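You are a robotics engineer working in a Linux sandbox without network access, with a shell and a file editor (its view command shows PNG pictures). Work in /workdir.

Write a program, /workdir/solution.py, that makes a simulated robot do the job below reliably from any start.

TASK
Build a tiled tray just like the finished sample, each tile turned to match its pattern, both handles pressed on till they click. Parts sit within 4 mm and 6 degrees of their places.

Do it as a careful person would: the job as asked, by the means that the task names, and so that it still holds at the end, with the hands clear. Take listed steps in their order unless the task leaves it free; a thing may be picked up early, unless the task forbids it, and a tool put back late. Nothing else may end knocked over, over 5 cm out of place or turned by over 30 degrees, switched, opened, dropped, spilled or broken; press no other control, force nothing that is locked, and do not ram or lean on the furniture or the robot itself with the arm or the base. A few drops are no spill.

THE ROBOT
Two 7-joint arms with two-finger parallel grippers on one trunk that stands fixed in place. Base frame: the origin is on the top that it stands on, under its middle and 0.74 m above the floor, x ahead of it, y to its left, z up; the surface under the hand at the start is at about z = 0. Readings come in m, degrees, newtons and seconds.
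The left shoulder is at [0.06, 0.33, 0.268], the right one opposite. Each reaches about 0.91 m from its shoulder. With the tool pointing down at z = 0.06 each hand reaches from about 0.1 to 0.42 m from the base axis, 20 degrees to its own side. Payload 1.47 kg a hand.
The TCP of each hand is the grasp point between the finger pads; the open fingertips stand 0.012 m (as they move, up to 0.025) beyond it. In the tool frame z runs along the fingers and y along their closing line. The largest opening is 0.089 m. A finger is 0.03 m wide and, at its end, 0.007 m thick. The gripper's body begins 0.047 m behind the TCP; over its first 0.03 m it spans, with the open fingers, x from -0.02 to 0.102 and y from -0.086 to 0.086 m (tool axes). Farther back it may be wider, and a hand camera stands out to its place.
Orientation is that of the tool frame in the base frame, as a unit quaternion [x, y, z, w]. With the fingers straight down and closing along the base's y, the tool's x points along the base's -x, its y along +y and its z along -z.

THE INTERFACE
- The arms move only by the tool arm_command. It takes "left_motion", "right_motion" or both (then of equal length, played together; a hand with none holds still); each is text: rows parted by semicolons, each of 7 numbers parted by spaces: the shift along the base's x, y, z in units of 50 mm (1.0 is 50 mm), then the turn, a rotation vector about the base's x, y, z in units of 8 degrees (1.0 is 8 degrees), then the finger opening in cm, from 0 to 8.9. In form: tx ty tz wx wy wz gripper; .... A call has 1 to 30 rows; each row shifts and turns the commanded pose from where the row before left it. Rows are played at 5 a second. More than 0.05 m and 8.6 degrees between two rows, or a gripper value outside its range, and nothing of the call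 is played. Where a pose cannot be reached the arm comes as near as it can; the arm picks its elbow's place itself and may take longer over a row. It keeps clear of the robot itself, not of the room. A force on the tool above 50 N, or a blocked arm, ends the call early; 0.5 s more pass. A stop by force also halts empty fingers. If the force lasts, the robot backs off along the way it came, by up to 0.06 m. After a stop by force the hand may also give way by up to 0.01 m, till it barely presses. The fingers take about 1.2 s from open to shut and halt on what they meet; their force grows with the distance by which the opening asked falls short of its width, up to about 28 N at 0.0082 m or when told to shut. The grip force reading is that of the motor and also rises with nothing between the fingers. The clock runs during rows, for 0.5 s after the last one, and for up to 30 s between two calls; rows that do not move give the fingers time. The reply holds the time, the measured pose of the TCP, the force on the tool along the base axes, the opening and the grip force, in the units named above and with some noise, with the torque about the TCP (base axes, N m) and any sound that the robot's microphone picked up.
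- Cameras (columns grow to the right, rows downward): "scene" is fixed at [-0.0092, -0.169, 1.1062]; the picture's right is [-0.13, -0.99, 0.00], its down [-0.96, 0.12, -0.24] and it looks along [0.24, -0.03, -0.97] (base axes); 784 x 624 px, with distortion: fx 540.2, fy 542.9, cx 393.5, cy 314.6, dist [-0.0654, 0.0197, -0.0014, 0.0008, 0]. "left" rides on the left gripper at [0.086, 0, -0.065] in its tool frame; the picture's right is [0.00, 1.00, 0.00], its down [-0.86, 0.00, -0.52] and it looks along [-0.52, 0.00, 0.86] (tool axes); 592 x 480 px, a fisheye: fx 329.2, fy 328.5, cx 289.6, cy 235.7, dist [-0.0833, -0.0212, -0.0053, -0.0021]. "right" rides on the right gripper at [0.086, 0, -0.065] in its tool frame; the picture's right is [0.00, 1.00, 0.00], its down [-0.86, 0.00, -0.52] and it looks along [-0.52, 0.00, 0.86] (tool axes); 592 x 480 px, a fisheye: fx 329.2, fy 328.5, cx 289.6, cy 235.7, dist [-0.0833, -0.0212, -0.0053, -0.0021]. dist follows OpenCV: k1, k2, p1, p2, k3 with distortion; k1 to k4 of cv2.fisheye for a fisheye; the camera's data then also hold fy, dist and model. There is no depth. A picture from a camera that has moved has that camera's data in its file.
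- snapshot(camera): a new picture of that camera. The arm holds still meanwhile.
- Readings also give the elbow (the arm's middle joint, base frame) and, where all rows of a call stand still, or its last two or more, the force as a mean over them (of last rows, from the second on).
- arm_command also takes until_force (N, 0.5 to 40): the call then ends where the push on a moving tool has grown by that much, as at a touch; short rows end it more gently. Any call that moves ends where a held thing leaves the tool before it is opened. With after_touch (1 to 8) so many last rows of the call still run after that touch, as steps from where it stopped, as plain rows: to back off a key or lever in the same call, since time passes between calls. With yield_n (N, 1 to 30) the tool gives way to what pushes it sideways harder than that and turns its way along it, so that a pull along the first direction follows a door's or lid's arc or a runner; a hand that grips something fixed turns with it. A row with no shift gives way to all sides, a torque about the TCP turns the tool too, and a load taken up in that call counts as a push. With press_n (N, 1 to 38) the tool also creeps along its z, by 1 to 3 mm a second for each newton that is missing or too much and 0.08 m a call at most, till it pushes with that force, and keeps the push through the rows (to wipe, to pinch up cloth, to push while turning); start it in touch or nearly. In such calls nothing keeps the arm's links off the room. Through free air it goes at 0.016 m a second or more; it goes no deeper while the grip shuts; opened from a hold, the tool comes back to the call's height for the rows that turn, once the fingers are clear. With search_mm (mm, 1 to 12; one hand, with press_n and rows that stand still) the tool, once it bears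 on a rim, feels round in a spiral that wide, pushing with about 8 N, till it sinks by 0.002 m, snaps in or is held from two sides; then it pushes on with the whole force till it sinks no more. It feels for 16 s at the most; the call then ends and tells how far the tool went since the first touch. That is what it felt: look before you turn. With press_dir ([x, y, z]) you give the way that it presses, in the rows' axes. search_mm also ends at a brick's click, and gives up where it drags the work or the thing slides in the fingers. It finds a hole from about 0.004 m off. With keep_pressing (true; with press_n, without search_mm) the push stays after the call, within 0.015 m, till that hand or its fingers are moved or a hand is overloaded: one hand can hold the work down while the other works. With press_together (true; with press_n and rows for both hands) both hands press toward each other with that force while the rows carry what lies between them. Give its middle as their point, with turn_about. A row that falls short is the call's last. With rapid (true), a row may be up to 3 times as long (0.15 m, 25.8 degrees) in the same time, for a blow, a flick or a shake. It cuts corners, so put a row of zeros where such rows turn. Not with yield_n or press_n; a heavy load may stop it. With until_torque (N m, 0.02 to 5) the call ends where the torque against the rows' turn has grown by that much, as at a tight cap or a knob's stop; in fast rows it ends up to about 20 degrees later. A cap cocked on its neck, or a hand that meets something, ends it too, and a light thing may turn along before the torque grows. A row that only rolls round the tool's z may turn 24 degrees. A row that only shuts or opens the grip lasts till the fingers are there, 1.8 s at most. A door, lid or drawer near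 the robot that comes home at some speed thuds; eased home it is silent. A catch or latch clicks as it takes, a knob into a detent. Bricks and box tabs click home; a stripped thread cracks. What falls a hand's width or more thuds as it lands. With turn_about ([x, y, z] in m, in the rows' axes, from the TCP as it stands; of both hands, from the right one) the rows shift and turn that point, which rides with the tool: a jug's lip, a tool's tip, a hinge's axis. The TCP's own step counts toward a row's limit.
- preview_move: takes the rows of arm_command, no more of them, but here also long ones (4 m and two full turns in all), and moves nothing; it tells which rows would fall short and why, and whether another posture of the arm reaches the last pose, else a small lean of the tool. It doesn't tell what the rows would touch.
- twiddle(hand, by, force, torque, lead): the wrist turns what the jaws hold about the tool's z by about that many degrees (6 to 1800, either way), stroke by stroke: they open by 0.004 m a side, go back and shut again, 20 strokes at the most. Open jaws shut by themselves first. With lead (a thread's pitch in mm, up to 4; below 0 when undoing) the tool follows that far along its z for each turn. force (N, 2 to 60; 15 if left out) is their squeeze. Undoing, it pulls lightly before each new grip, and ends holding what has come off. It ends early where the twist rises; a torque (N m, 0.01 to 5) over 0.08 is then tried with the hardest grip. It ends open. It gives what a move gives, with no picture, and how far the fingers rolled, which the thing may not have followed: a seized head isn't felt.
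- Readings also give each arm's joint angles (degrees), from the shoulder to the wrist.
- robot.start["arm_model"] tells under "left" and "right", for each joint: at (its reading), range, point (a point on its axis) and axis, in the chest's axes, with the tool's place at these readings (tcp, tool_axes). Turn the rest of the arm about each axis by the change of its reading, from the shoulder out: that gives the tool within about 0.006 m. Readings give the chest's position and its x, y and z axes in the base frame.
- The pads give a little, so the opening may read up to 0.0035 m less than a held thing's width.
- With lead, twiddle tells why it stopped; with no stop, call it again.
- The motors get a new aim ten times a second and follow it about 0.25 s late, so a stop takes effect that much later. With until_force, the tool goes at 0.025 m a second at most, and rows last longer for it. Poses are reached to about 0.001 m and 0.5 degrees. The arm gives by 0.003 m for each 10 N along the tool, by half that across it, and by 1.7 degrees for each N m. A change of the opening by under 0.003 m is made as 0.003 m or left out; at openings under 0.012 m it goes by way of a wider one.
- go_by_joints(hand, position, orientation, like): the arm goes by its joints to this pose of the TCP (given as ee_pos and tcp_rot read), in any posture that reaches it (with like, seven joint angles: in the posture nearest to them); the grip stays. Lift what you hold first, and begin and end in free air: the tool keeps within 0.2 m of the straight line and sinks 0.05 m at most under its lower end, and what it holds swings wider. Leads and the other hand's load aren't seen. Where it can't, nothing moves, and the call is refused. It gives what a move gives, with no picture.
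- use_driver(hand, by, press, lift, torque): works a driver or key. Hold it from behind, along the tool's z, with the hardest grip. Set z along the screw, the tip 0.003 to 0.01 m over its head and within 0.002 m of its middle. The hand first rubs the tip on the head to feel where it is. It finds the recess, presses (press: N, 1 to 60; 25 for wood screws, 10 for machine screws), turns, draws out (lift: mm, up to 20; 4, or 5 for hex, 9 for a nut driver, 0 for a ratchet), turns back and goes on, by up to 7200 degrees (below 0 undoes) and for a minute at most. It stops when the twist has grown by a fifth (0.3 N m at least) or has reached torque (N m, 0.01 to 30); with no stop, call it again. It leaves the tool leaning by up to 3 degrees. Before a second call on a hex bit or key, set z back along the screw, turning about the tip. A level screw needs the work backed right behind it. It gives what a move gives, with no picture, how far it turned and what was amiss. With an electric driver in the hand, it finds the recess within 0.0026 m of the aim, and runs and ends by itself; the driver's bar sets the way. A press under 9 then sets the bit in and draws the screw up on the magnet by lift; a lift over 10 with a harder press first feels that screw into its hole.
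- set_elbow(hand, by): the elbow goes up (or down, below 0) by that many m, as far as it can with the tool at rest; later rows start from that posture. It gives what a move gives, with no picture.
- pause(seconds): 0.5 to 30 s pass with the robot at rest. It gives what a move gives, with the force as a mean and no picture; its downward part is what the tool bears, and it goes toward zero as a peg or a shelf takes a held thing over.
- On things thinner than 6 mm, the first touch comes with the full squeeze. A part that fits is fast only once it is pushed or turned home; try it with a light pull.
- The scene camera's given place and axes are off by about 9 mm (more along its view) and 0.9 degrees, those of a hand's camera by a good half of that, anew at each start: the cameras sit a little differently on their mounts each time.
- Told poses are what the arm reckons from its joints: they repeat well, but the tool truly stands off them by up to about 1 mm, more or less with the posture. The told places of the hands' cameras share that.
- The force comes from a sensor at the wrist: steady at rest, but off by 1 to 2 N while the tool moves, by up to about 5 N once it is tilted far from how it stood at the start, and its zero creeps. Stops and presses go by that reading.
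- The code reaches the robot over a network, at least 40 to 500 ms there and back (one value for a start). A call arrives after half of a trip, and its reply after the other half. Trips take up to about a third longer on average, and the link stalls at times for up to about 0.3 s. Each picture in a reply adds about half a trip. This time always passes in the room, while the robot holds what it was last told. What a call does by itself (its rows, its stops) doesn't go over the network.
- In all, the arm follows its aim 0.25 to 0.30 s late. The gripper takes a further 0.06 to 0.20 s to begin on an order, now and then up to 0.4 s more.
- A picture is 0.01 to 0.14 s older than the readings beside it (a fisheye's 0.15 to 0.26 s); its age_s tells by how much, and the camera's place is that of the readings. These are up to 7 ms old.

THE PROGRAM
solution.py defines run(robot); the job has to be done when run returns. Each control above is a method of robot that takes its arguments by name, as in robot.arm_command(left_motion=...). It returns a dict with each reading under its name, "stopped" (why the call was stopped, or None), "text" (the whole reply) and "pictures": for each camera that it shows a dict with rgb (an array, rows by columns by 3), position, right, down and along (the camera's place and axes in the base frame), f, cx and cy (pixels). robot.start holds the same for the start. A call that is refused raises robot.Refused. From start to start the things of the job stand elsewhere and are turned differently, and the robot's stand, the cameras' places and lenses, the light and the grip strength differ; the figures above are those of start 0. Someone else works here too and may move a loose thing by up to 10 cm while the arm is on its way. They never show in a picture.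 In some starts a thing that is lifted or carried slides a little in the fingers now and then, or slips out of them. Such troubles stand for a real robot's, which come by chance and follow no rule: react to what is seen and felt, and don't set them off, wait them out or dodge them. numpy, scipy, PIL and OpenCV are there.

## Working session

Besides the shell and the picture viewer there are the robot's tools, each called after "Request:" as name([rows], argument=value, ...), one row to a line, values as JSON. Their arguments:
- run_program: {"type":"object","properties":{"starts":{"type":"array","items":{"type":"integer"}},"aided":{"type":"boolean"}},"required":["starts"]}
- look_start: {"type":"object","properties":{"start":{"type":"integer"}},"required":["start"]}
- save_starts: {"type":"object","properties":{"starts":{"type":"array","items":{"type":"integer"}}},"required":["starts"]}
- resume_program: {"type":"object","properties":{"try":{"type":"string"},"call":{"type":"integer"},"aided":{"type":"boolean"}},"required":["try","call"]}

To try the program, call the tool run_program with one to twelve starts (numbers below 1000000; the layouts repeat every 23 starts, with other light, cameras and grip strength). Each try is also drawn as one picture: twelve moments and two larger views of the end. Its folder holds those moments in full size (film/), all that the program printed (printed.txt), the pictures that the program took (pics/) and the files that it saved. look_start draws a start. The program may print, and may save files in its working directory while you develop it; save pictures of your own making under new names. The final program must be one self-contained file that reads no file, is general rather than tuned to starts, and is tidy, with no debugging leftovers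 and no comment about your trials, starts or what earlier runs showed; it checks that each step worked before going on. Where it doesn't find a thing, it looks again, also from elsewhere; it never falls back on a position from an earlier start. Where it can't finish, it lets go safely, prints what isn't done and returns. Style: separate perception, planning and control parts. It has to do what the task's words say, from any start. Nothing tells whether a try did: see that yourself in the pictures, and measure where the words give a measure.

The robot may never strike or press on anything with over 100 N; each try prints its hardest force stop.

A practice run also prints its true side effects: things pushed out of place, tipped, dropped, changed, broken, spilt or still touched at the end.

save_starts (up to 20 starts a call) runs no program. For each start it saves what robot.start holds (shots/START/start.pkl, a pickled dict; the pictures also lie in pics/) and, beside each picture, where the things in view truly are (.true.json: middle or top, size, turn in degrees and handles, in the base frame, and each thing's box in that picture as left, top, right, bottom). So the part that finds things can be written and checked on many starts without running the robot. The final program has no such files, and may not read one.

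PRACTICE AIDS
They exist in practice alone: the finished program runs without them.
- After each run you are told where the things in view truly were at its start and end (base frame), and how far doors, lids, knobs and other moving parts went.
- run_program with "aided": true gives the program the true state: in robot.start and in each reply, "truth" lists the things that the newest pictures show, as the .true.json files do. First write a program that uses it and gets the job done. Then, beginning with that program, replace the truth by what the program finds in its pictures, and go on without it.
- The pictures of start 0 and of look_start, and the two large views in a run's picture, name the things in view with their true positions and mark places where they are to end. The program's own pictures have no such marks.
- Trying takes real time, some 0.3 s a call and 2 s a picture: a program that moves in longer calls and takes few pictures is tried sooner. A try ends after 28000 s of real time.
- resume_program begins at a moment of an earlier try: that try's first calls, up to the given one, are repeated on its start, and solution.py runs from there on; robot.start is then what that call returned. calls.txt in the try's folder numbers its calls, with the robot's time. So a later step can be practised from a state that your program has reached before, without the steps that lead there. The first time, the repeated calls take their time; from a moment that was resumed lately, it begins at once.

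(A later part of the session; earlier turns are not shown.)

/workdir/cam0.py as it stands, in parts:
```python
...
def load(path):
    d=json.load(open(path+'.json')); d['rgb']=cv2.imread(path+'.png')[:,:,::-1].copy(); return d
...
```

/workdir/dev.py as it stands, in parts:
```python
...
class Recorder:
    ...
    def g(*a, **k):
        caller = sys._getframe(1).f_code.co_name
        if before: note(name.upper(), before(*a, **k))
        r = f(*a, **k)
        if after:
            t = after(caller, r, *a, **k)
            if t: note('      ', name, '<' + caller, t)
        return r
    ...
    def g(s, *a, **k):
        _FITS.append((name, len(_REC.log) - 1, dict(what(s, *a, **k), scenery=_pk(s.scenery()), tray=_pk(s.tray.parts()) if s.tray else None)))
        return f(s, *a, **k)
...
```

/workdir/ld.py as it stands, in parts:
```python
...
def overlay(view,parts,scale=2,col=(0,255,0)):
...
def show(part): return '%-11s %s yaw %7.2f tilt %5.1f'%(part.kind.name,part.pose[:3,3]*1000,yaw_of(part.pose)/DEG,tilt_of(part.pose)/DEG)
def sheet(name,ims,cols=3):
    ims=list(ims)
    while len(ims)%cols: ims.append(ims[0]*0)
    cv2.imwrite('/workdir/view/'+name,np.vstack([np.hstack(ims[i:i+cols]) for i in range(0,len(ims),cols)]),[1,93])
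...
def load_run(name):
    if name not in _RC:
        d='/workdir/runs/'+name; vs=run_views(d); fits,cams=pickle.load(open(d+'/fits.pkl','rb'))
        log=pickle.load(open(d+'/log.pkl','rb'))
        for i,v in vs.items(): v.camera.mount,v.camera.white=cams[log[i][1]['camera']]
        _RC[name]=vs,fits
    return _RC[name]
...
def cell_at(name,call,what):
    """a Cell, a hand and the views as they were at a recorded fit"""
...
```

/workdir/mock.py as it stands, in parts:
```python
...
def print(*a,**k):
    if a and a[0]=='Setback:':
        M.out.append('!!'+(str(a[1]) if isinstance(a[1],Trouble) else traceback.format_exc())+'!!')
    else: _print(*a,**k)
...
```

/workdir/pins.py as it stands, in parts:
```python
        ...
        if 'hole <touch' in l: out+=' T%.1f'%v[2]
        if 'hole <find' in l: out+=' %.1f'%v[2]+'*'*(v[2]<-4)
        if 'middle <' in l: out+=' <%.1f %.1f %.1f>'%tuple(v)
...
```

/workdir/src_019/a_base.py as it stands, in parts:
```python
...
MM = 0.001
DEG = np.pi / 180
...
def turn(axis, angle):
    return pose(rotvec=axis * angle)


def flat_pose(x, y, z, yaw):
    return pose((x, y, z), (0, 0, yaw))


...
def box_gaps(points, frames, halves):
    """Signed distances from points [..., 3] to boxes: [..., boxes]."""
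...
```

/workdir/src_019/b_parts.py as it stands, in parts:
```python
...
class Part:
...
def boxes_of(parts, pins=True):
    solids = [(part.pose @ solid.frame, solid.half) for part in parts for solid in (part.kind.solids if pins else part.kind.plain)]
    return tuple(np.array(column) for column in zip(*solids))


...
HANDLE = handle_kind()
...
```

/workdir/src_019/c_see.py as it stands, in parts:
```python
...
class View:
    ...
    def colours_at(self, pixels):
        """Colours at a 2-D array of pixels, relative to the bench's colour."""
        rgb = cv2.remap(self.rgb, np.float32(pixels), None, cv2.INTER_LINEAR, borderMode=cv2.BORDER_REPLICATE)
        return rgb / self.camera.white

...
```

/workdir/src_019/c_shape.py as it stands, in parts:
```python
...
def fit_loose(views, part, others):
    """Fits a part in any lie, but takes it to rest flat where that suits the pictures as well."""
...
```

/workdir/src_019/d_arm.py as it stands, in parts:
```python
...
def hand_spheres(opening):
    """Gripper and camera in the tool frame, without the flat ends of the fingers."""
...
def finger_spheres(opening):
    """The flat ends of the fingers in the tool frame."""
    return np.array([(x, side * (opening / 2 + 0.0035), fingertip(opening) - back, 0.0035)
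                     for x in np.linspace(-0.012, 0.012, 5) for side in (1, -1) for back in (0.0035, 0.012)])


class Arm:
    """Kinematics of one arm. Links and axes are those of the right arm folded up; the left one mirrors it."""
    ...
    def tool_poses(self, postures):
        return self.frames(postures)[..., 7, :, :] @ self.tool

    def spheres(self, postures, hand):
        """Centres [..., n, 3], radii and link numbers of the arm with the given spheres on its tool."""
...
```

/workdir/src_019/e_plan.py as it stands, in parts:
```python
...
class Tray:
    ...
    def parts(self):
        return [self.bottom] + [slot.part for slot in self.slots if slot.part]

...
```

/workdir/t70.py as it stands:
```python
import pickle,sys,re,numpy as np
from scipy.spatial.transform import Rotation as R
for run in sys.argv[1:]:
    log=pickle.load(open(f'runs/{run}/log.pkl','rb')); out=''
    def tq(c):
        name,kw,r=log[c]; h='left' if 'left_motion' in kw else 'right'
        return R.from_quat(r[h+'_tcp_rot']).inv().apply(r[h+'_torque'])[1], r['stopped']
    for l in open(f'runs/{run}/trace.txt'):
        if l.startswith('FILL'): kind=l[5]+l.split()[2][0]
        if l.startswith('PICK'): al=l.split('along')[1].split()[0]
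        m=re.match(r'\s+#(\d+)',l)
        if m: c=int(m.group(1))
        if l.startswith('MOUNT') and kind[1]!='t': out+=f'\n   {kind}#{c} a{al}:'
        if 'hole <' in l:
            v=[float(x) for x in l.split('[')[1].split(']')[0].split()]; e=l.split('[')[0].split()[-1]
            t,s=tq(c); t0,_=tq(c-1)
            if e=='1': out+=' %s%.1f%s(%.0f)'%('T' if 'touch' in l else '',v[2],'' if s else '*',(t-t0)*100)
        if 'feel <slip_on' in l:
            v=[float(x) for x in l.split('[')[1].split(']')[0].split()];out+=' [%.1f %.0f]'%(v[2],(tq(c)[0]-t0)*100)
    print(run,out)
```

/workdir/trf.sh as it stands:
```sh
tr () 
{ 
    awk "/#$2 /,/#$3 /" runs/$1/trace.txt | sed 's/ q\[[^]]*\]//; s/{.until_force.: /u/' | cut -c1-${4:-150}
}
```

```bash
cd /workdir; cat > t83.py <<'EOF'
exec(open('/workdir/ld.py').read())
name='019_start65'; log=pickle.load(open(f'runs/{name}/log.pkl','rb'))
c,h,vs=cell_at(name,479,'measure_held')
for p in c.tray.parts()[:3]: print(show(p))
for side,a,b,w in (('right',491,492,.031),('left',489,490,.011),('left',481,482,.031),('right',478,480,.011)):
    arm=Arm(side,log[0][2]['arm_model'][side])
    q0=np.array(log[a][2][side+'_joint angles'])*DEG; q1=np.array(log[b][2][side+'_joint angles'])*DEG
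    bx=boxes_of(c.parts()); hand=np.vstack([hand_spheres(w),finger_spheres(w)])
    print(side,a,b); print(arm.tool_poses(q1))
    for s in np.linspace(0.5,1,6):
        q=q0+s*(q1-q0); cc,r,l=arm.spheres(q,hand); g=box_gaps(cc,*bx)-r[:,None]; i,j=np.unravel_index(g.argmin(),g.shape)
        print('%.2f'%s,arm.tool_poses(q)[:3,3]*1000,'gap %.1f'%(g.min()*1000),l[i],j,cc[i]*1000, 'bench',((cc[:,2]-r)[l>1]).min()*1000)
for i in (490,492,494,501,502): print(i,log[i][2]['text'][-700:])
EOF
timeout 300 python3 t83.py
```

```text
tray bottom [316.55 -39.38   8.04] yaw   79.14 tilt   0.0
long rail   [233.59 -23.5   18.  ] yaw   79.16 tilt   0.0
long rail   [399.59 -55.47  18.08] yaw   79.06 tilt   0.0
right 491 492
[[ 1.    0.01 -0.    0.37]
 [ 0.   -0.03  1.   -0.1 ]
 [ 0.01 -1.   -0.03  0.1 ]
 [ 0.    0.    0.    1.  ]]
0.50 [ 426.66 -255.22  164.73] gap 133.1 7 8 [ 421.79 -255.2   133.79] bench 130.2945333928806
0.60 [ 420.37 -220.66  143.98] gap 92.0 7 8 [ 413.9  -215.08  113.85] bench 110.34651532518336
0.70 [ 411.51 -187.61  128.36] gap 62.5 7 8 [ 403.53 -177.04   99.98] bench 88.65339556571907
0.80 [ 399.82 -156.36  116.78] gap 49.3 7 8 [ 406.77 -169.99   98.83] bench 69.57162508948818
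0.90 [ 384.77 -126.82  108.56] gap 18.3 7 8 [ 392.91 -168.43   75.32] bench 55.322021709413654
1.00 [365.74 -98.74 103.55] gap 9.1 7 8 [ 366.53 -170.96   65.9 ] bench 45.82904404304374
left 489 490
[[ 1.   -0.01  0.    0.41]
 [ 0.   -0.   -1.    0.01]
 [ 0.01  1.   -0.    0.1 ]
 [ 0.    0.    0.    1.  ]]
0.50 [276.58  93.98  72.78] gap 12.5 7 5 [263.62  88.61  53.49] bench 44.05476050794655
0.60 [284.47  67.37  79.32] gap 29.0 7 25 [281.73  54.13  56.3 ] bench 52.79807291954275
0.70 [303.08  43.69  87.02] gap 24.2 7 6 [410.91  74.61  79.32] bench 55.92571629180999
0.80 [331.69  25.57  94.09] gap 27.6 7 25 [338.57  68.33  75.74] bench 55.74279499815972
0.90 [368.65  15.37  98.96] gap 24.8 7 25 [374.28  72.59  72.79] bench 48.76644750578298
1.00 [411.48  14.89 100.51] gap 12.9 7 6 [411.54  69.19  68.21] bench 40.56237363568412
left 481 482
[[-1.    0.   -0.    0.31]
 [ 0.    0.71 -0.71  0.07]
 [ 0.   -0.71 -0.71  0.17]
 [ 0.    0.    0.    1.  ]]
0.50 [400.57 344.59 232.8 ] gap 67.9 0 2 [ 60. 330.  50.] bench 199.79831952903535
0.60 [405.49 277.73 221.9 ] gap 67.9 0 2 [ 60. 330.  50.] bench 187.90680266680738
0.70 [397.09 214.32 210.45] gap 67.9 0 2 [ 60. 330.  50.] bench 175.96292031371806
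0.80 [376.96 156.88 197.94] gap 67.9 0 2 [ 60. 330.  50.] bench 163.5447666660193
0.90 [347.03 107.45 183.98] gap 67.9 0 2 [ 60. 330.  50.] bench 150.30735757621838
1.00 [309.43  67.59 168.36] gap 67.9 0 2 [ 60. 330.  50.] bench 135.99334123751837
right 478 480
[[-1.   -0.01  0.    0.36]
 [-0.01  0.71  0.71 -0.01]
 [-0.01  0.71 -0.71  0.11]
 [ 0.    0.    0.    1.  ]]
0.50 [ 431.06 -208.36  104.71] gap 66.7 7 8 [ 424.56 -192.69   86.91] bench 75.37792009247372
0.60 [ 425.25 -164.67  108.79] gap 52.9 7 8 [ 415.24 -160.16   84.45] bench 79.56058179417039
0.70 [ 414.77 -122.95  111.87] gap 57.8 7 11 [ 417.03 -122.43   85.27] bench 81.76882909347314
0.80 [399.95 -83.61 113.74] gap 55.8 7 11 [397.09 -80.73  87.35] bench 83.84919787534223
0.90 [381.09 -47.   114.26] gap 61.1 7 11 [379.01 -39.81  90.83] bench 85.88624803559594
1.00 [358.52 -13.44 113.36] gap 66.7 7 11 [370.62  -4.14  91.46] bench 87.78524778644773
490 : [0.411, 0.015, 0.1004]
left_tcp_rot: [0.707, -0.001, 0.002, 0.707]
left_contact_force: [4.2, -3.2, 1.1]
left_torque: [0.16, -0.04, -0.62]
left_gripper_width: 0.0108
left_gripper_force: 27.9
left_joint angles: [13.8, 30.6, -2.3, 137.3, 101.9, 88.6, -78.2]
left_elbow: [0.2489, 0.2861, 0.4931]
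right_ee_pos: [0.2905, -0.5234, 0.3003]
right_tcp_rot: [0.94, -0.342, 0.0, 0.001]
right_contact_force: [0.1, 0.0, -0.4]
right_torque: [0.01, 0.0, 0.01]
right_gripper_width: 0.0311
right_gripper_force: 0.0
right_joint angles: [-39.8, -35.3, 0.0, 136.5, -0.1, 78.8, 0.2]
right_elbow: [-0.037, -0.2491, 0.5381]
chest position: [0.0, 0.0, 0.2681]
chest axes: [[1.0, 0.0, 0.0], [0.0, 1.0, 0.0], [0.0, 0.0, 1.0]]
492 1001]
left_tcp_rot: [0.708, -0.001, 0.001, 0.706]
left_contact_force: [4.2, -3.4, 0.9]
left_torque: [0.14, -0.04, -0.62]
left_gripper_width: 0.0108
left_gripper_force: 27.6
left_joint angles: [13.8, 30.6, -2.4, 137.4, 101.7, 88.7, -78.1]
left_elbow: [0.249, 0.286, 0.494]
right_ee_pos: [0.3656, -0.0989, 0.1036]
right_tcp_rot: [0.716, 0.005, 0.002, -0.698]
right_contact_force: [8.9, -4.7, 16.4]
right_torque: [-1.32, -0.33, 0.76]
right_gripper_width: 0.0295
right_gripper_force: 0.0
right_joint angles: [-59.5, 41.6, 54.2, 148.3, 71.0, 58.3, -77.1]
right_elbow: [0.207, -0.4958, 0.4669]
chest position: [0.0, 0.0, 0.2681]
chest axes: [[1.0, 0.0, 0.0002], [0.0, 1.0, -0.0001], [-0.0002, 0.0001, 1.0]]
494 [0.15, -0.04, -0.61]
left_gripper_width: 0.0108
left_gripper_force: 28.1
left_joint angles: [13.8, 30.6, -2.4, 137.4, 101.7, 88.7, -78.1]
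left_elbow: [0.249, 0.286, 0.494]
right_ee_pos: [0.3644, -0.0937, 0.1094]
right_tcp_rot: [0.719, 0.009, 0.003, -0.695]
right_contact_force: [3.5, 7.3, 19.4]
right_mean force: [3.31, 4.69, 13.65]
right_torque: [-0.73, 0.02, 0.44]
right_gripper_width: 0.0481
right_gripper_force: 0.1
right_joint angles: [-59.7, 40.1, 55.9, 148.9, 72.4, 58.1, -76.8]
right_elbow: [0.2039, -0.49, 0.4729]
right joints allow a turn about the tool's z of: [250.0, -180.0]
chest position: [0.0, 0.0, 0.2681]
chest axes: [[1.0, 0.0, 0.0002], [0.0, 1.0, -0.0001], [-0.0002, 0.0001, 1.0]]
501 torque: [0.06, 0.11, 0.25]
left_gripper_width: 0.0184
left_gripper_force: 0.1
left_joint angles: [-32.1, 41.8, 30.5, 133.3, 163.8, 70.6, -106.6]
left_elbow: [0.2682, 0.4291, 0.4561]
right_ee_pos: [0.2899, -0.5231, 0.2999]
right_tcp_rot: [0.94, -0.342, -0.001, 0.0]
right_contact_force: [0.2, -0.1, -0.5]
right_mean force: [0.13, -0.11, -0.51]
right_torque: [0.01, 0.02, 0.0]
right_gripper_width: 0.0511
right_gripper_force: 0.0
right_joint angles: [-39.9, -35.3, 0.0, 136.5, -0.1, 78.9, 0.1]
right_elbow: [-0.0371, -0.2492, 0.5379]
left joints allow a turn about the tool's z of: [90.0, -360.0]
chest position: [0.0, 0.0, 0.2681]
chest axes: [[1.0, 0.0, 0.0001], [0.0, 1.0, 0.0], [-0.0001, 0.0, 1.0]]
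502 0.516]
left_contact_force: [1.3, -2.1, -1.1]
left_torque: [0.07, 0.0, 0.28]
left_gripper_width: 0.0196
left_gripper_force: 1.1
left_joint angles: [-33.9, 31.0, 33.8, 136.9, 167.1, 65.1, -102.7]
left_elbow: [0.232, 0.411, 0.4971]
right_ee_pos: [0.2899, -0.5231, 0.2999]
right_tcp_rot: [0.94, -0.342, -0.001, 0.0]
right_contact_force: [0.1, -0.1, -0.4]
right_torque: [0.02, 0.0, 0.0]
right_gripper_width: 0.0511
right_gripper_force: 0.1
right_joint angles: [-39.9, -35.3, 0.0, 136.5, -0.1, 78.9, 0.1]
right_elbow: [-0.0371, -0.2492, 0.5379]
left joints allow a turn about the tool's z of: [80.0, -360.0]
chest position: [0.0, 0.0, 0.2681]
chest axes: [[1.0, 0.0, 0.0], [0.0, 1.0, 0.0], [0.0, 0.0, 1.0]]
```

View /workdir/runs/019_start65/film.png

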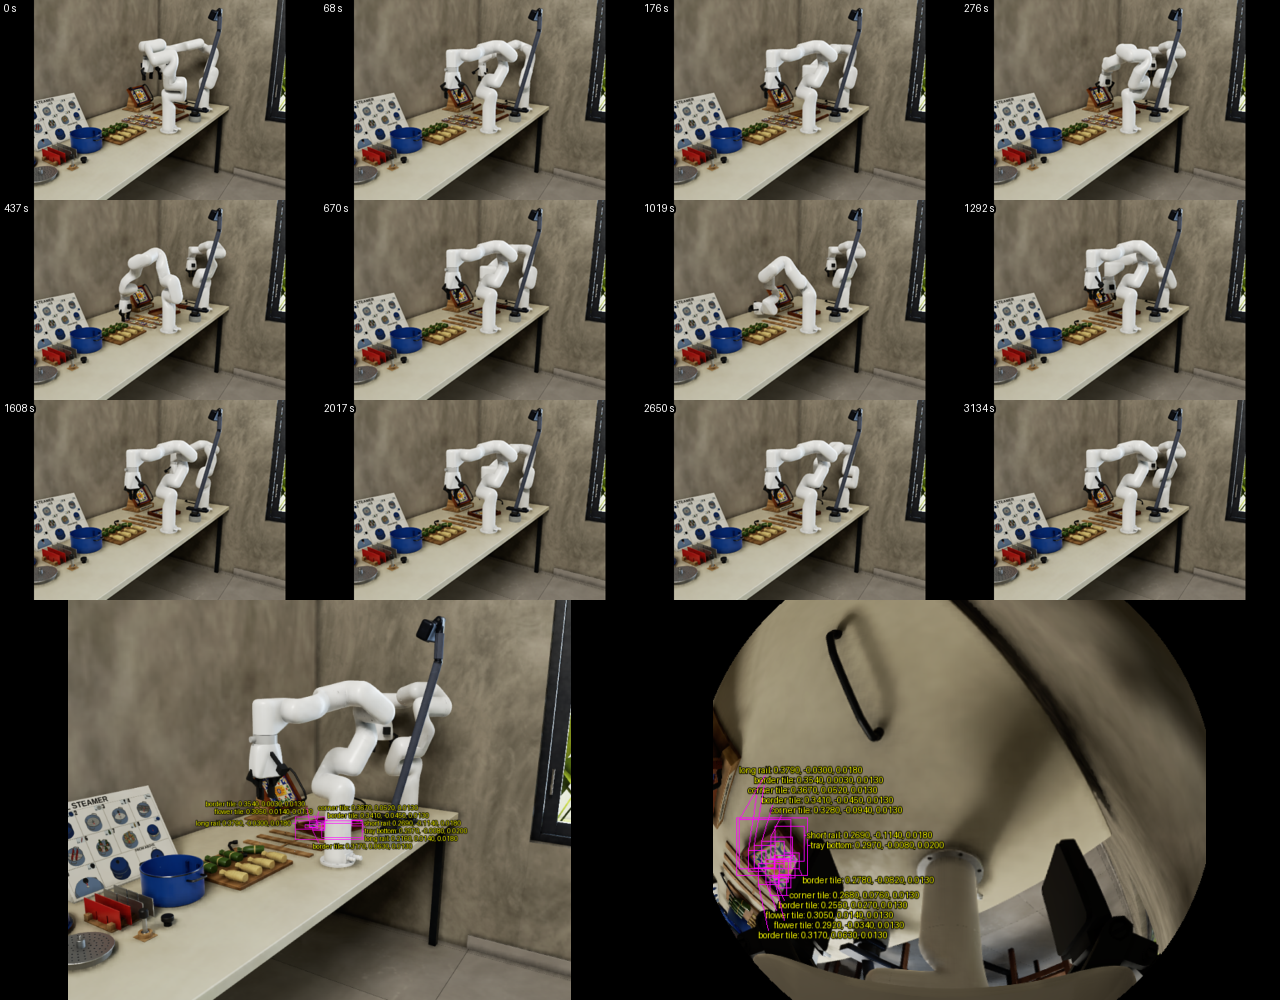

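```bash
cd /workdir; cat pins.py; sed -i 's/hole <find_pin/hole <dip/; s/hole <find/hole <dip/' pins.py t70.py; timeout 200 python3 pins.py $(ls runs | grep ^019) 2>&1 | cut -c1-230 | tail -90
```

```text
import sys,re
for run in sys.argv[1:]:
    out=''; kind=''
    for l in open(f'runs/{run}/trace.txt'):
        if l.startswith('FILL'): kind=l[5]+l.split()[2][0]
        m=re.match(r'\s+#(\d+)',l)
        if m: c=m.group(1)
        if l.startswith('MOUNT'): out+=f' |{kind}#{c}:'
        if l.startswith('WIDEN'): out+=' WIDEN'
        if 'gap_for <' in l: out+=' g'+l.split()[-1]
        v=[float(x) for x in l.split('[')[1].split(']')[0].split()] if 'hole <' in l or 'feel <' in l or 'middle <' in l else 0
        if 'hole <touch' in l: out+=' T%.1f'%v[2]
        if 'hole <find' in l: out+=' %.1f'%v[2]+'*'*(v[2]<-4)
        if 'middle <' in l: out+=' <%.1f %.1f %.1f>'%tuple(v)
        if 'feel <slip_on' in l or 'feel <lay' in l: out+=' (%.1f)'%v[2]
        if l.startswith('PRESS'): out+=' |P'
        m=re.search(r"'until_force': ([34]0)|limit at (\d+)",l)
        if m: out+=' %sN'%(m.group(1) or m.group(2))
        if "'heard'" in l: out+=' ♪'+re.search(r"'heard': (.*?)[,}]",l).group(1)[:14]
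        if l.startswith('>>> Setb'): out+=' !'+l[13:52].strip()
    print(run,out)
019_start14  |lr#40: T1.3 T0.4 -0.7 -0.3 -0.5 -6.0* -0.6 0.1 -0.6 -0.7 -0.8 -6.8* <0.2 -0.7 0.1> (0.3) |lr#110: T0.4 T0.4 -0.2 -6.1* -8.6* <0.0 -0.3 -0.3> (-0.1) |ct#142: (0.5) |bt#158: (0.8) |bt#174: (0.3) |ct#190: (0.1) |ct#206:
019_start17  |lr#40: T1.1 T0.5 -7.0* -8.0* <-0.8 0.1 0.1> (-0.1) |lr#80: T0.2 T-0.3 -6.5* -7.1* <-0.2 -0.0 0.8> (0.1) |ct#109: (1.1) |bt#125: (0.6) |bt#141: (0.2) |ct#157: (0.6) |ct#173: (0.8) |bt#189: (0.5) |bt#205: (0.1) |ct#221
019_start25  |lr#41: T0.3 T0.3 -7.1* -5.6* <-0.6 -0.2 -0.8> (0.5) |lr#81: T0.7 T1.4 -6.4* -6.3* <-0.3 -0.1 -0.1> (-0.0) |ct#124: !a corner tile is not in the left hand |ct#170: !a corner tile is not in the left hand !could not fin
019_start28  |lr#41: T0.6 T2.3 -0.5 -0.7 -0.1 -6.0* -7.8* <0.8 -0.1 -0.1> (0.1) |lr#89: T1.4 T-1.6 -0.4 -1.6 -0.3 -6.3* -5.7* <0.6 -0.2 -0.6> (0.3) 124N 124N !the right arm was stopped on its way: s |ct#160: (-0.1) |bt#176: (0.7) 
019_start30  |lr#41: T0.5 T0.8 -6.3* -7.8* <-0.4 0.0 -0.2> (0.3) |lr#72: T0.5 T1.9 -6.7* -6.5* <-0.5 0.0 -0.2> (5.0) (3.7) (3.2) !a corner tile is not in the left hand |ct#165: (0.3) |bt#181: (1.1) |bt#197: !a border tile is not i
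019_start34  |lr#42: T1.1 T1.0 -0.3 -1.5 -0.2 -0.5 -0.5 -1.1 -0.3 -0.6 -1.6 -0.9 -1.4 -0.4 -0.4 -0.9 -1.1 -1.4 !the long rail does not find its pin |lr#146: T0.8 T0.7 -0.7 -1.6 -5.9* -1.2 -7.2* <-0.6 0.6 0.5> (0.1) |lr#194: T0.6 T
019_start35  |lr#41: T-0.3 T-0.5 -7.0* -5.6* <-0.8 0.3 0.3> (0.2) |lr#80: T1.3 T11.1 -6.8* -6.6* <-0.9 -0.1 -0.3> (-0.2) |ct#124: (0.8) |bt#140: (0.2) |bt#156: (0.4) |ct#172: (0.7) |ct#188: (0.8) |bt#204: (-0.2) |bt#220: (0.2) |ct
019_start36  |lr#40: T0.7 T1.1 -6.7* -4.7* <-0.6 -0.1 -0.1> (0.7) |lr#80: T0.3 T-0.7 -0.9 -0.8 -0.7 0.0 -0.2 -0.9 -0.1 -0.7 -0.1 -0.5 -1.1 -0.4 -0.9 -0.6 -0.4 -0.5 !the long rail does not find its pin |lr#159: !a long rail is not 
019_start47  |lr#41: T1.5 T-4.3 -6.7* -7.4* <-0.3 -0.1 0.1> (0.2) |lr#81: T2.2 T-5.0 -0.8 0.2 -0.1 -7.0* -6.4* <-0.6 1.2 1.5> (0.4) |ct#130: (0.2) |bt#146: (0.5) |bt#162: !a border tile is not in the left hand |ct#198: (0.1) |ct#2
019_start49  |lr#41: T0.5 T0.3 -5.9* -7.7* <-0.5 0.3 0.5> (-0.2) |lr#80: T0.9 T0.6 -6.6* -6.7* <-0.1 -0.1 -0.1> (0.9) |ct#123: (0.2) |bt#153: (0.8) |bt#170: (0.4) |ct#186: (0.1) |ct#202: (-0.1) |bt#218: (0.5) |bt#234: (0.3) |ct#25
019_start55  |lr#41: T1.1 T1.4 -6.0* -7.3* <-0.5 0.0 -0.1> (0.0) |lr#69: T0.1 T-0.4 -6.8* -0.1 -6.0* <-0.7 -0.1 -0.3> (0.6) |ct#129: (-0.0) |bt#145: (0.4) |bt#161: (0.3) |ct#177: (-0.0) |ct#193: (-0.4) |bt#210: !a border tile is n
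019_start65  |lr#39: T0.7 T0.1 -6.4* -7.5* <-0.6 0.1 0.1> (0.0) |lr#78: T0.8 T-0.5 -0.8 -0.3 -0.1 -1.6 -0.0 -0.1 -1.2 -6.0* -6.6* <0.9 0.2 0.3> (0.2) |ct#138: (0.3) |bt#154: (0.8) |bt#170: (0.6) |ct#186: (0.0) |ct#202: (0.1) |bt#2
```

```bash
cd /workdir; timeout 200 python3 pins.py $(ls runs | grep ^019) 2>&1 | sed -E 's/\|[cbf]t#[0-9]+: \([-0-9.]+\) //g; s/ g5[0-9.]+//g; s/\|[cbf]t#[0-9]+: \([-0-9.]+\)//g; s/!a (corner|border|flower) tile is not in the (left|right) hand/SLIP/g; s/\|/\n   /g' | grep -v "^   [cbf]t.*SLIP *$" | cut -c1-210 | grep -v "^   lr"
```

```text
019_start14  
   sr#356: T-0.7 T-1.0 -0.3 -0.9 -5.4* -6.7* <-1.1 0.7 1.0> (1.0) 
   sr#424: T0.2 T-0.6 -1.1 -0.8 -0.8 -0.8 -1.5 0.2 -6.2* -5.3* -6.8* -7.0* <-1.8 -0.4 -0.3> (0.2) 
   h[#489: T2.2 T-3.0 -5.4* -6.8* <-1.8 0.5 0.7> (1.3) 
   h[#539: T0.9 T-1.9 -6.7* -2.1 -5.6* <-1.3 -0.4 -0.7> (1.6) 
   P 30N ♪'snap' 
   P 30N 40N 55N ♪'snap'
019_start17  
   sr#330: T-0.8 T4.3 -6.4* -7.0* <-0.8 -0.1 -0.1> (0.8) 
   sr#383: T0.3 T-0.2 -0.8 -2.1 -1.3 0.2 -0.1 -1.0 -0.9 -0.5 -4.3* -4.6* -5.1* -0.4 -6.9* <-1.6 0.5 0.7> (5.2) (0.3) !no clear way for the right arm 
   h[#501: T4.2 T-4.9 -1.4 -2.1 -1.1 -1.0 -0.9 0.5 -0.6 -0.8 -0.3 -0.2 -0.9 -1.5 0.1 -1.4 0.3 -1.1 !the handle does not find its pin 
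   h[#588: T3.7 T-3.6 -6.9* -8.1* <-1.2 0.2 0.5> (1.4) !the fingers met something on their way ♪'thud' !a handle is not in the right hand 
   h[#693: T0.4 T4.5 2.5 2.1 -4.8* -0.8 -1.7 -1.8 -6.8* -7.0* <-0.8 0.1 1.0> (3.8) (4.1) (5.4) (4.6) (3.8) (4.0) (4.0) (3.7) (4.0) (3.9) !the handle does not go down on its pins 
   h[#772: T1.0 T0.2 -6.3* -6.1* <-1.4 0.1 0.1> (1.5) 
   P 30N 40N ♪'snap' 
   P 30N 40N ♪'snap'
019_start25  
   ct#170: SLIP !could not find: corner tile !could not find: corner tile !could not find: handle, corner tile !could not find: handle, corner tile !could not find: corner tile !could not find: corner tile !cou
019_start28  
   ct#316: SLIP !a short rail is not in the right hand 
   sr#490: T-0.1 T-0.8 -0.7 -5.7* -6.0* <-0.9 0.3 0.4> (13.5) (10.8) (0.0) !a short rail is not in the right hand 
   sr#583: T-0.6 T-0.3 -0.5 -0.2 -0.2 -0.6 -0.5 -2.3 -0.3 -0.8 -0.3 -1.2 -0.9 -0.9 -0.8 -1.7 -0.8 -0.9 !the short rail does not find its pin 
   sr#665: T0.9 T-0.5 -6.3* -6.0* -6.3* <-0.7 -0.1 0.1> (9.9) (9.9) (9.7) (0.0) 
   h[#721: T3.3 T-8.3 -1.2 -0.8 -1.5 -0.2 -1.6 0.3 -0.7 -0.4 -1.7 -1.6 0.2 0.0 -1.7 -0.3 -0.4 -1.4 !the handle does not find its pin 
   h[#803: T3.7 T-3.8 -1.7 -1.1 -6.7* -6.5* <-2.4 -0.0 -0.0> (1.6) 
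   h[#852: T6.8 T-0.9 -1.8 -0.5 -2.3 -6.2* -3.0 -1.2 -5.7* -5.9* <-1.3 -0.7 0.3> (1.2) 
   P 30N ♪'snap' 
   P 30N 40N ♪'snap'
019_start30  
   sr#442: T-1.0 T0.2 -6.3* -7.1* <-0.8 0.0 0.2> (9.2) (0.6) 
   sr#498: T-0.3 T-0.8 -1.3 0.1 -0.2 -6.2* -7.4* <-0.8 -0.8 -1.1> (1.1) 
   h[#549: T1.7 T-4.4 -6.1* -6.9* <-1.3 0.4 0.8> (1.5) 
   h[#594: T-0.3 T-0.3 -6.2* -6.5* <-1.3 -0.0 0.3> (1.3) 
   P 30N 40N 40N ♪'snap' 40N 
   P 30N 40N ♪'snap'
019_start34  
   bt#335: !the tray is no longer where it was 
   sr#493: T-1.6 T4.4 -6.3* -6.8* <-0.5 0.0 0.2> (0.3) 
   sr#557: T0.4 T0.0 -0.8 -6.8* -7.2* <-0.6 -0.6 -0.7> (-0.1) 
   h[#605: T0.6 T1.5 -6.0* -6.3* <-1.0 0.1 0.3> (1.6) 
   h[#651: T2.9 T-0.3 -6.1* -6.6* <-1.6 -0.1 0.0> (1.5) 
   P 30N ♪'snap' 
   P 30N ♪'snap'
019_start35  
   sr#353: T-0.8 T-1.5 -5.5* -7.5* <-0.6 -0.5 -0.6> (14.1) (0.5) 
   sr#410: T-0.9 T-1.1 -5.6* -6.9* <-0.9 0.2 0.2> (0.4) 
   h[#458: T2.8 T-3.8 -6.2* -7.7* <-1.2 0.1 0.5> (1.2) 
   h[#506: T1.1 T-2.5 -1.6 -6.8* -5.6* <-1.4 -0.5 -0.3> (1.0) 
   P 30N ♪'snap' 
   P 30N ♪'snap'
019_start36  
   sr#430: T-0.8 T-2.0 -7.0* -7.1* <-0.6 0.0 -0.2> (0.2) 
   sr#483: T0.4 T-0.7 -1.6 0.1 -0.6 -1.5 0.0 -0.5 0.9 0.9 -5.6* 0.8 -1.3 2.7 2.5 2.0 0.7 -6.8* <-0.8 -1.2 -0.2> (3.3) 
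   h[#559: T2.3 T-1.0 -1.2 -6.2* -6.8* <-2.5 -0.2 -0.5> (1.4) !a handle is not in the right hand 
   h[#637: T0.1 T1.7 -5.8* -6.5* <-1.3 -0.1 -0.4> (1.6) 
   P 30N 40N ♪'snap' 
   P 30N ♪'snap'
019_start47  
   bt#162: SLIP WIDEN 
   ft#320: SLIP !a short rail is not in the right hand 
   sr#499: T3.3 T-3.8 -6.9* -6.9* <-0.6 -0.1 -0.1> (13.6) (0.9) 
   sr#555: T-1.9 T-3.2 -0.2 -0.7 -0.3 -6.5* 1.3 0.2 -6.2* <-2.1 -0.1 0.0> (0.3) !a handle is not in the right hand 
   h[#645: T4.4 T-6.5 -1.5 -0.7 -6.0* -2.1 -0.8 -7.1* <-2.1 -0.8 -0.8> (1.4) 
   h[#702: T4.3 T-8.0 -1.1 -0.9 -0.8 -6.5* -6.0* <-1.5 -1.2 -0.9> (4.5) (4.6) (4.8) (4.6) (4.6) (4.8) (4.7) (4.7) (4.8) (5.5) !the handle does not go down on its pins 
   h[#778: T1.7 T-4.8 -1.5 -1.7 -2.3 4.4 4.4 4.5 1.8 2.1 0.6 3.6 3.5 3.5 3.2 3.2 3.2 2.9 2.9 2.9 2.6 2.6 2.7 2.2 2.3 2.3 1.9 1.8 1.9 1.6 1.7 1.7 0.8 0.8 0.7 1.1 1.1 1.1 -1.1 0.9 0.9 0.9 !the handle does not fin
   h[#881: T3.5 T5.7 -1.8 -0.0 -1.7 1.0 1.0 1.0 -1.6 0.4 -1.0 -1.1 0.6 -1.2 -3.1 -1.1 0.3 0.9 0.9 0.9 -0.2 -0.2 !the handle does not find its pin 
   h[#967: T2.4 T2.6 -0.9 -0.6 -1.7 -6.4* -7.3* <-1.6 1.0 0.8> (1.4) 
   P 30N ♪'snap' 
   P 30N ♪'snap'
019_start49  
   sr#367: T0.3 T-0.2 -6.2* -5.3* -5.9* <-0.4 -0.2 -0.3> (8.5) (0.4) 
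   sr#433: T0.1 T-2.3 -6.0* -6.9* <-0.5 0.0 0.1> (-0.1) 
   h[#461: T1.0 T-0.8 -6.0* -6.4* <-1.2 0.1 -0.2> (1.3) 
   h[#514: T2.2 T-2.2 -2.0 -6.9* -6.6* <-1.4 0.3 0.1> (1.5) 
   P 30N ♪'snap' 
   P 30N ♪'snap'
019_start55  
   sr#473: T-0.5 T-0.8 -6.5* -7.3* <-0.6 -0.2 0.1> (0.2) 
   sr#527: T-0.8 T1.3 0.1 -0.7 -1.1 0.4 -0.4 -0.6 -6.4* -1.2 -0.2 0.7 -6.0* <0.0 -1.3 -0.2> (0.9) 
   h[#575: T0.8 T-2.4 -7.0* -7.3* <-1.2 0.4 0.8> (1.5) 
   h[#622: T1.9 !the handle finds no pin under it 
   h[#668: T1.0 T-0.5 -2.3 -1.2 -6.0* -2.8 -0.8 0.6 -6.4* <-1.0 0.0 0.7> (1.4) 
   P 30N ♪'snap' 
   P 30N ♪'snap'
019_start65  
   sr#360: T0.5 T-0.5 -6.1* -7.5* <-0.3 -0.0 -0.2> (0.3) 
   sr#423: T0.1 T-0.4 -1.0 -1.3 0.0 -1.2 -0.5 -0.5 -6.5* -2.0 1.1 -0.8 -0.0 -2.9 -0.2 -0.8 -5.4* <-0.5 -1.4 -1.5> (-0.5) !the fingers met something on their way ♪'thud' !could not find: handle !could not find: 
   h[#732: T1.8 T-1.1 -1.8 0.8 0.5 -1.4 -1.4 -1.6 0.7 0.3 -2.6 0.9 0.3 -0.9 0.1 0.1 -0.8 -0.5 -1.6 -2.0 !the handle does not find its pin !could not find: handle !could not find: handle !could not find: handle 
```

```bash
cd /workdir; . trf.sh; tr 019_start17 426 446 190; echo ......; tr 019_start17 606 622 190; echo .....; tr 019_start17 640 662 190
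```

```text
   #426 snap 81
       fit_outlines <fit_tray m0.98 moved [-1.02  1.04 -0.23] -0.09
       fit_part <part_in m1.00 moved [-0.19 -0.03  0.01] [ 0.   -0.   -0.01]
FILL handle [109.5   0. ] cpu 79
PICK right handle [ 465.91 -492.31    6.11] y-104.86 t95.0 cost 1.6 tilt 0 roll -95 along -1 open 23
   #427 t853 arm r p[ 357.3 -315.   100.7] F[-0.1, 0.3, -0.5] w21.9/0   
   #428 t857 go_ r p[ 466.2 -493.8   81. ] F[-0.1, 0.5, -0.2] w21.9/0 offlike 1  
   #429 snap 82
       fit_loose <pick m0.93 handle [ 465.9  -490.98    6.08] y-104.64 t95.0 moved [-0.    1.33 -0.03]
   #430 t859 arm r p[ 466.3 -491.7   47.5] F[0.0, 0.6, -0.7] w21.9/0   
   #431 t861 arm r p[ 466.3 -491.5   25.8] F[0.0, 0.2, -0.3] w21.9/0 u3}  
       feel <come_down [0.54 0.04 0.13] [ 0.01  0.16 -0.06]
   #432 t864 arm r p[ 466.4 -491.7   26.6] F[-0.6, 0.6, 3.7] w11.2/28   
   #433 t866 arm r p[ 465.9 -491.5   80.2] F[-0.5, 0.5, -0.7] w11.2/28   
   #434 snap 83
       fit_part <measure_held m1.00 moved [-0.37 -0.04 -4.8 ] [-3.25 -1.5   0.08]
       fit_part <measure_held m1.00 moved [-0.42 -0.06 -0.05] [-0.2   0.38 -0.03]
PASS_ON 
   #435 t872 go_ r p[ 326.6 -424.2   99. ] F[0.1, 0.9, -1.4] w11.2/28 offlike 1  
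   #436 t874 go_ r p[ 433.5 -219.3  102.3] F[0.0, 0.5, -1.2] w11.2/28 offlike 2  
   #437 go_by_joints REFUSED it found no way there; nothing moved [-69.  68. 120. 139. -40.  48.  71.]
>>> Setback: no clear way for the right arm
RECOVER 
   #438 t879 arm r p[ 434.2 -219.9  117.8] F[0.0, 0.6, -1.5] w11.2/28   
SET_DOWN 
   #439 t881 go_ l p[162.4 611.9 300.3] F[0.2, 0.2, 0.3] w88.7/0 offlike 1  
   #440 t884 go_ r p[ 335.1 -504.4  102.4] F[0.0, 0.5, -1.4] w11.2/28 offlike 1  
   #441 t885 go_ r p[ 379.3 -513.5   82.5] F[0.0, 0.8, -1.3] w11.2/28 offlike 0  
   #442 t886 arm r p[ 378.5 -513.4   52.8] F[-0.2, 1.1, -1.5] w11.2/29   
   #443 t889 arm r p[ 379.3 -513.7   26.7] F[0.0, 0.7, -1.2] w11.2/28 u5}  
       feel <set_down [ 0.27 -0.23  0.04] [-0.15 -0.15 -0.13]
   #444 t890 arm r p[ 379.3 -513.7   26.8] F[0.1, 0.5, 0.0] w19.2/0   
   #445 t892 arm r p[ 379.1 -512.9   82.3] F[0.3, 0.6, -0.3] w19.2/0   
   #446 t894 arm r p[ 379.1 -513.    82.1] F[0.2, 0.6, -0.3] w88.7/0   
......
   #606 t1240 arm r p[ 327.8 -129.6   86.7] F[0.2, 0.3, -0.6] w10.9/28 u2.5} stopped in row 3 (right hand): TOUCH 
       feel <slip_on_pins [0.41 0.35 1.42] [ 0.05 -0.07  0.01]
   #607 t1242 arm r p[ 327.7 -129.7   86.6] F[0.7, 0.6, -0.5] w17.2/0   
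   #608 t1244 arm r p[ 328.  -130.1  141.9] F[1.0, 0.1, -0.8] w17.2/0   
   #609 t1245 arm r p[ 328.1 -162.6  139.6] F[0.5, 0.4, -0.8] w17.2/0   
   #610 snap 111
       fit_outlines <fit_tray m0.98 moved [0.02 0.68 0.87] 0.11
       fit_part <part_in m1.00 moved [ 0.01  0.03 -0.28] [ 0.   -0.02  0.1 ]
FILL handle [-109.5    0. ] cpu 132
PICK right handle [ 298.73 -717.51    5.94] y158.57 t95.0 cost 2.6 tilt 0 roll -95 along -1 open 23
   #611 t1249 arm r p[ 328.  -162.3  139.6] F[0.5, 0.6, -0.8] w23.1/0   
   #612 t1252 go_ r p[ 299.6 -717.4   82. ] F[0.7, 0.4, -1.0] w23.1/0 offlike 2  
   #613 snap 112
       fit_loose <pick m0.71 handle [ 300.33 -719.78    5.96] y159.37 t95.0 moved [ 1.6  -2.27  0.01]
   #614 t1256 arm r p[ 300.8 -720.4   49.8] F[1.0, 0.6, -0.7] w23.1/0   
   #615 t1258 arm r p[ 301.3 -720.1   36. ] F[0.2, 0.9, 0.1] w23.1/0 u3} stopped in row 6 (right hand): TOUCH 
       feel <come_down [ 0.43 -0.11  8.76] [ 0.23 -0.04 -0.24]
   #616 t1259 arm r p[ 301.3 -720.1   36. ] F[0.3, 1.1, 0.0] w23.1/0 u3} stopped in row 3 (right hand): TOUCH 
       feel <come_down [ 0.43 -0.11  8.76] [ 0.23 -0.04 -0.24]
>>> Setback: the fingers met something on their way down
RECOVER 
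   #617 t1261 arm r p[ 301.3 -720.1   35.9] F[0.5, 0.9, -0.6] w27.2/0   
   #618 t1263 arm r p[ 301.1 -719.7   90.4] F[0.8, 1.0, -1.0] w27.2/0   
   #619 t1265 arm r p[ 300.9 -719.8   89.9] F[0.7, 0.6, -1.1] w88.7/0   
   #620 t1268 go_ r p[ 396.9 -260.3  133.9] F[0.7, 0.4, -0.7] w88.7/0 offlike 3  
   #621 snap 113
   #622 t1272 go_ r p[ 345.2 -250.9  142.3] F[0.5, 0.6, -0.8] w88.7/0 offlike 0  
.....
   #640 t1317 arm r p[ 226.9 -445.1  256.4] F[0.7, 0.5, -0.7] w23.1/0   
   #641 t1320 go_ r p[ 299.3 -712.5   81. ] F[1.1, 0.3, -0.6] w23.1/0 offlike 6  
   #642 snap 123
       fit_loose <pick m0.66 handle [ 300.57 -710.73    5.94] y158.48 t95.0 moved [ 1.99  1.33 -0.42]
   #643 t1322 arm r p[ 300.8 -710.9   47.4] F[0.8, -0.1, -0.9] w23.1/0   
   #644 t1324 arm r p[ 301.5 -710.8   25.1] F[0.2, 0.5, -0.9] w23.1/0 u3}  
       feel <come_down [ 0.39  0.15 -0.43] [-0.09  0.14 -0.04]
   #645 t1327 arm r p[ 301.6 -710.9   26. ] F[0.8, 0.5, 1.0] w11.2/28   
   #646 t1329 arm r p[ 301.1 -710.7   80.3] F[1.0, 0.1, -1.6] w11.2/28   
   #647 snap 124
       fit_part <measure_held m1.00 moved [ 0.67  0.38 -7.85] [ 2.71 -4.04 -0.03]
       fit_part <measure_held m1.00 moved [ 0.4   0.24 -0.05] [0.13 0.19 0.09]
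PASS_ON 
   #648 t1333 go_ r p[ 519.  -420.   216.9] F[1.8, 3.8, -1.1] w0.0/20 offlike 45 stopped (right hand): the held thing left the tool; the commanded pose is now the measured one {'heard': 'thu
>>> Setback: a handle is not in the right hand
RECOVER 
   #649 t1335 go_ l p[162.2 611.8 300.2] F[0.2, 0.4, 0.2] w31.3/0 offlike 1  
   #650 t1337 arm r p[ 519.5 -422.6  218.3] F[0.5, 0.4, -1.1] w88.7/0   
   #651 t1340 go_ r p[ 356.9 -234.6  141.4] F[0.5, 0.3, -0.7] w88.7/0 offlike 1  
   #652 snap 125
   #653 t1343 go_ r p[ 341.  -243.5  140.7] F[0.7, 0.6, -1.0] w88.7/0 offlike 0  
   #654 snap 126
   #655 t1347 go_ r p[237.3  41.4 254.3] F[0.6, 0.1, -0.4] w88.7/0 offlike 2  
   #656 snap 127
   #657 t1350 go_ r p[390.6  21.6 254. ] F[0.8, 0.1, -0.6] w88.7/0 offlike 2  
   #658 snap 128
   #659 t1355 go_ r p[ 231.8 -218.1  254.4] F[0.8, 0.3, -0.6] w88.7/0 offlike 1  
   #660 snap 129
   #661 t1357 go_ r p[ 409.8 -212.1  256.9] F[0.7, -0.3, -0.9] w88.7/0 offlike 1  
   #662 snap 130
```

```bash
cd /workdir; cat > t84.py <<'EOF'
exec(open('/workdir/ld.py').read())
vs,fits=load_run('019_start17'); ims=[]
for c,p,yaw in ((613,(300.33,-719.78,5.96),159.37),(642,(300.57,-710.73,5.94),158.48)):
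    for roll in (95,-95):
        part=Part(HANDLE,flat_pose(*np.array(p)*MM,yaw*DEG)@turn(X,roll*DEG))
        f,m=fit_loose([vs[c]],part,[]); print(c,roll,show(f),m)
        if roll==95: ims.append(overlay(vs[c],[part],1.5))
sheet('a.jpg',ims,2)
EOF
timeout 300 python3 t84.py
```

```text
613 95 handle      [ 300.33 -719.79    5.95] yaw  159.39 tilt  95.0 0.7145984767444846
613 -95 handle      [ 298.91 -719.22    5.95] yaw  159.14 tilt  95.0 0.06751054156022515
642 95 handle      [ 300.58 -710.74    5.93] yaw  158.48 tilt  95.0 0.6571456130729347
642 -95 handle      [ 302.79 -711.58    5.95] yaw  158.55 tilt  95.0 0.030664380210390037
```

View /workdir/view/a.jpg

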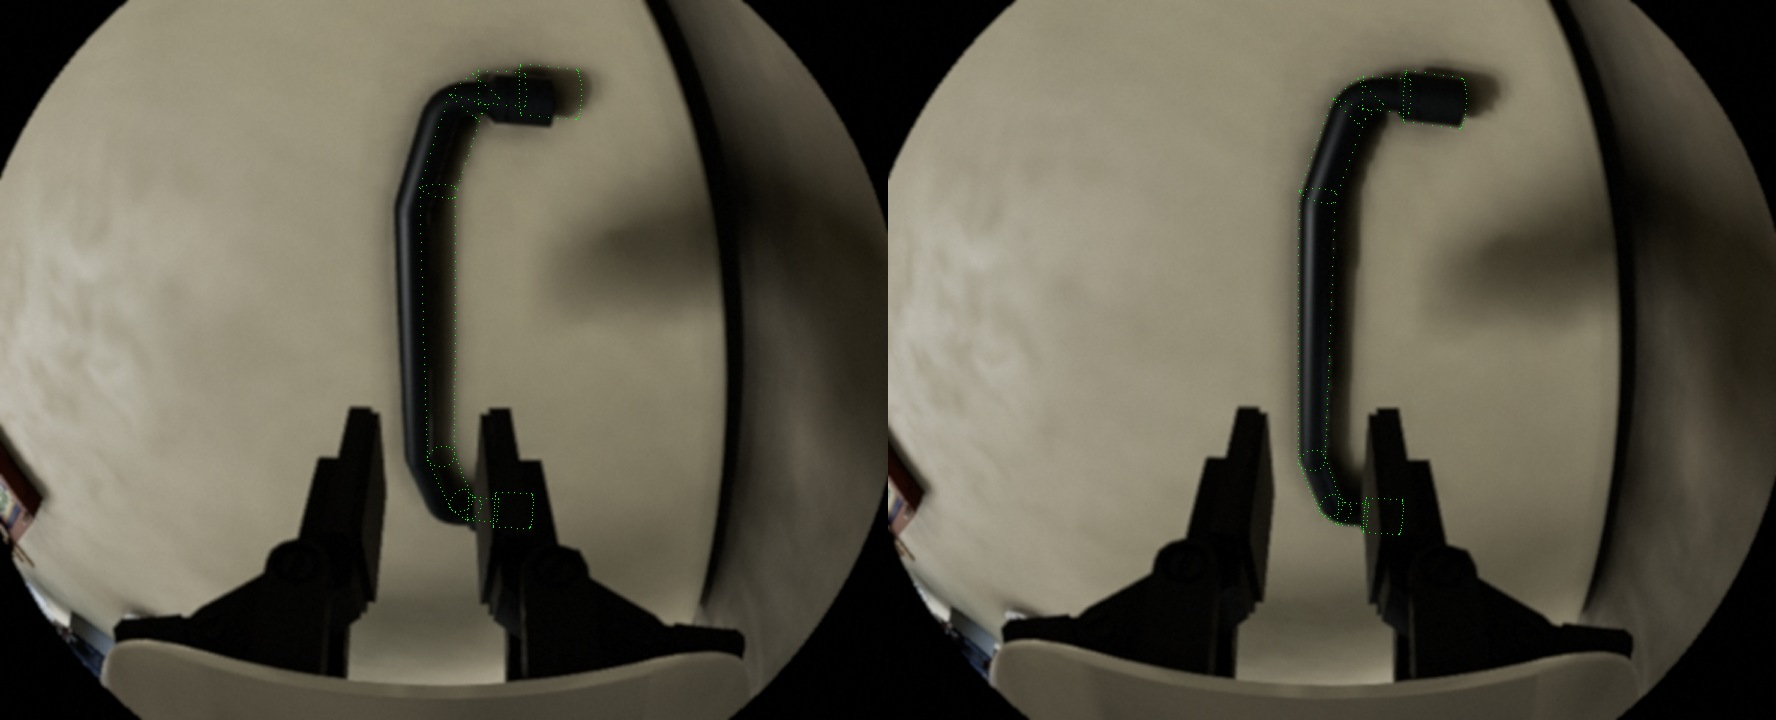

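```bash
cd /workdir; for r in runs/01[6-9]_*; do awk -v r=$(basename $r) '/loose/ && !/fit_loose/ {t=$NF; sub("t","",t); if (($0 ~ /tile/ && t+0>2) || ($0 ~ /rail/ && t+0>3 && (t+0<87 || t+0>93) && t+0<177) || ($0 ~ /handle/ && t+0>3 && (t+0<92 || t+0>98))) print r, $0}' $r/trace.txt | awk '{k=$1 $3 $4 int($NF) substr($5,1,3); if (!(k in s)) print; s[k]=1}' | cut -c1-120; done | sed 's/   */ /g' | head -60
cat > t85.py <<'EOF'
exec(open('/workdir/ld.py').read())
vs,fits=load_run('019_start25')
def col(c,u,v):
    x=vs[c].colours_at(np.float32(np.stack(np.meshgrid(np.arange(u-4,u+5),np.arange(v-4,v+5)),-1))).mean((0,1))
    return '%s red %.2f yel %.2f'%(x,np.log((x[0]+.03)/(x[1]+.03)),np.log((x[1]+.03)/(x[2]+.03)))
print('tile',col(179,128,268),col(181,194,266),col(185,258,48),col(197,392,315),col(199,124,272),col(177,160,8),sep='\n   ')
print('board',col(179,260,150),col(179,320,150),col(177,300,200),col(177,300,140),col(185,400,130),sep='\n   ')
print('rack',col(179,52,140),col(181,325,285),col(197,240,355),sep='\n   ')
print('bench',col(179,300,370),col(179,520,170),col(185,180,130),sep='\n   ')
EOF
timeout 300 python3 t85.py
```

```text
016_start17 loose border tile [458.76 47.45 19.25] y-87.78 t4.9
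016_start17 loose corner tile [ 190.51 -664.69 25.52] y163.57 t24.3
016_start17 loose border tile [367.46 134.94 13.32] y0.64 t2.5
016_start17 loose border tile [ 313.88 -250.62 13.62] y-176.89 t2.1
016_start45 loose corner tile [284.13 52.9 17.84] y97.59 t16.8
016_start45 loose corner tile [432.52 -19.44 16.78] y111.39 t9.2
016_start7 loose flower tile [292.41 52.47 21.49] y22.60 t10.7
016_start7 loose flower tile [288.35 51.83 21.84] y23.96 t6.4
018_start14 loose corner tile [373.09 -40.13 26.72] y97.18 t2.2
018_start17 loose flower tile [399.65 -78.54 14.55] y44.73 t8.5
018_start25 loose corner tile [347.56 31.03 27.49] y99.69 t28.7
018_start25 loose border tile [447.72 187.79 14.34] y-137.34 t10.4
018_start25 loose handle [ 344.9 -556.53 48.67] y51.26 t5.2
018_start27 loose corner tile [399.32 19.78 21.73] y-95.24 t10.7
018_start28 loose border tile [ 384.48 -320.31 24.99] y-81.83 t12.4
018_start33 loose border tile [ 208.87 -144.33 18.72] y84.37 t6.9
019_start25 loose corner tile [355.89 122.35 13.96] y136.96 t8.8
019_start28 loose corner tile [505.76 -17.68 13.62] y89.94 t10.5
019_start47 loose flower tile [347.47 -40.04 23.73] y-54.35 t9.1
019_start55 loose border tile [402.02 66.6 23.11] y-46.32 t13.2
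tile
   [1.04 0.84 0.7 ] red 0.21 yel 0.18
   [1.04 0.83 0.71] red 0.22 yel 0.15
   [1.09 0.86 0.68] red 0.23 yel 0.22
   [0.92 0.73 0.61] red 0.22 yel 0.18
   [1.05 0.85 0.7 ] red 0.21 yel 0.18
   [1.09 0.85 0.67] red 0.24 yel 0.23
board
   [0.68 0.44 0.3 ] red 0.41 yel 0.35
   [0.76 0.51 0.33] red 0.38 yel 0.40
   [0.77 0.51 0.32] red 0.39 yel 0.42
   [0.78 0.52 0.34] red 0.39 yel 0.38
   [0.62 0.37 0.21] red 0.49 yel 0.51
rack
   [0.96 0.79 0.64] red 0.19 yel 0.20
   [0.98 0.78 0.59] red 0.22 yel 0.27
   [0.91 0.76 0.63] red 0.17 yel 0.18
bench
   [0.98 1.01 1.05] red -0.04 yel -0.03
   [0.5  0.47 0.41] red 0.06 yel 0.12
   [0.58 0.57 0.54] red 0.02 yel 0.04awk: fatal: cannot open file `runs/017_start14/trace.txt' for reading: No such file or directory
```

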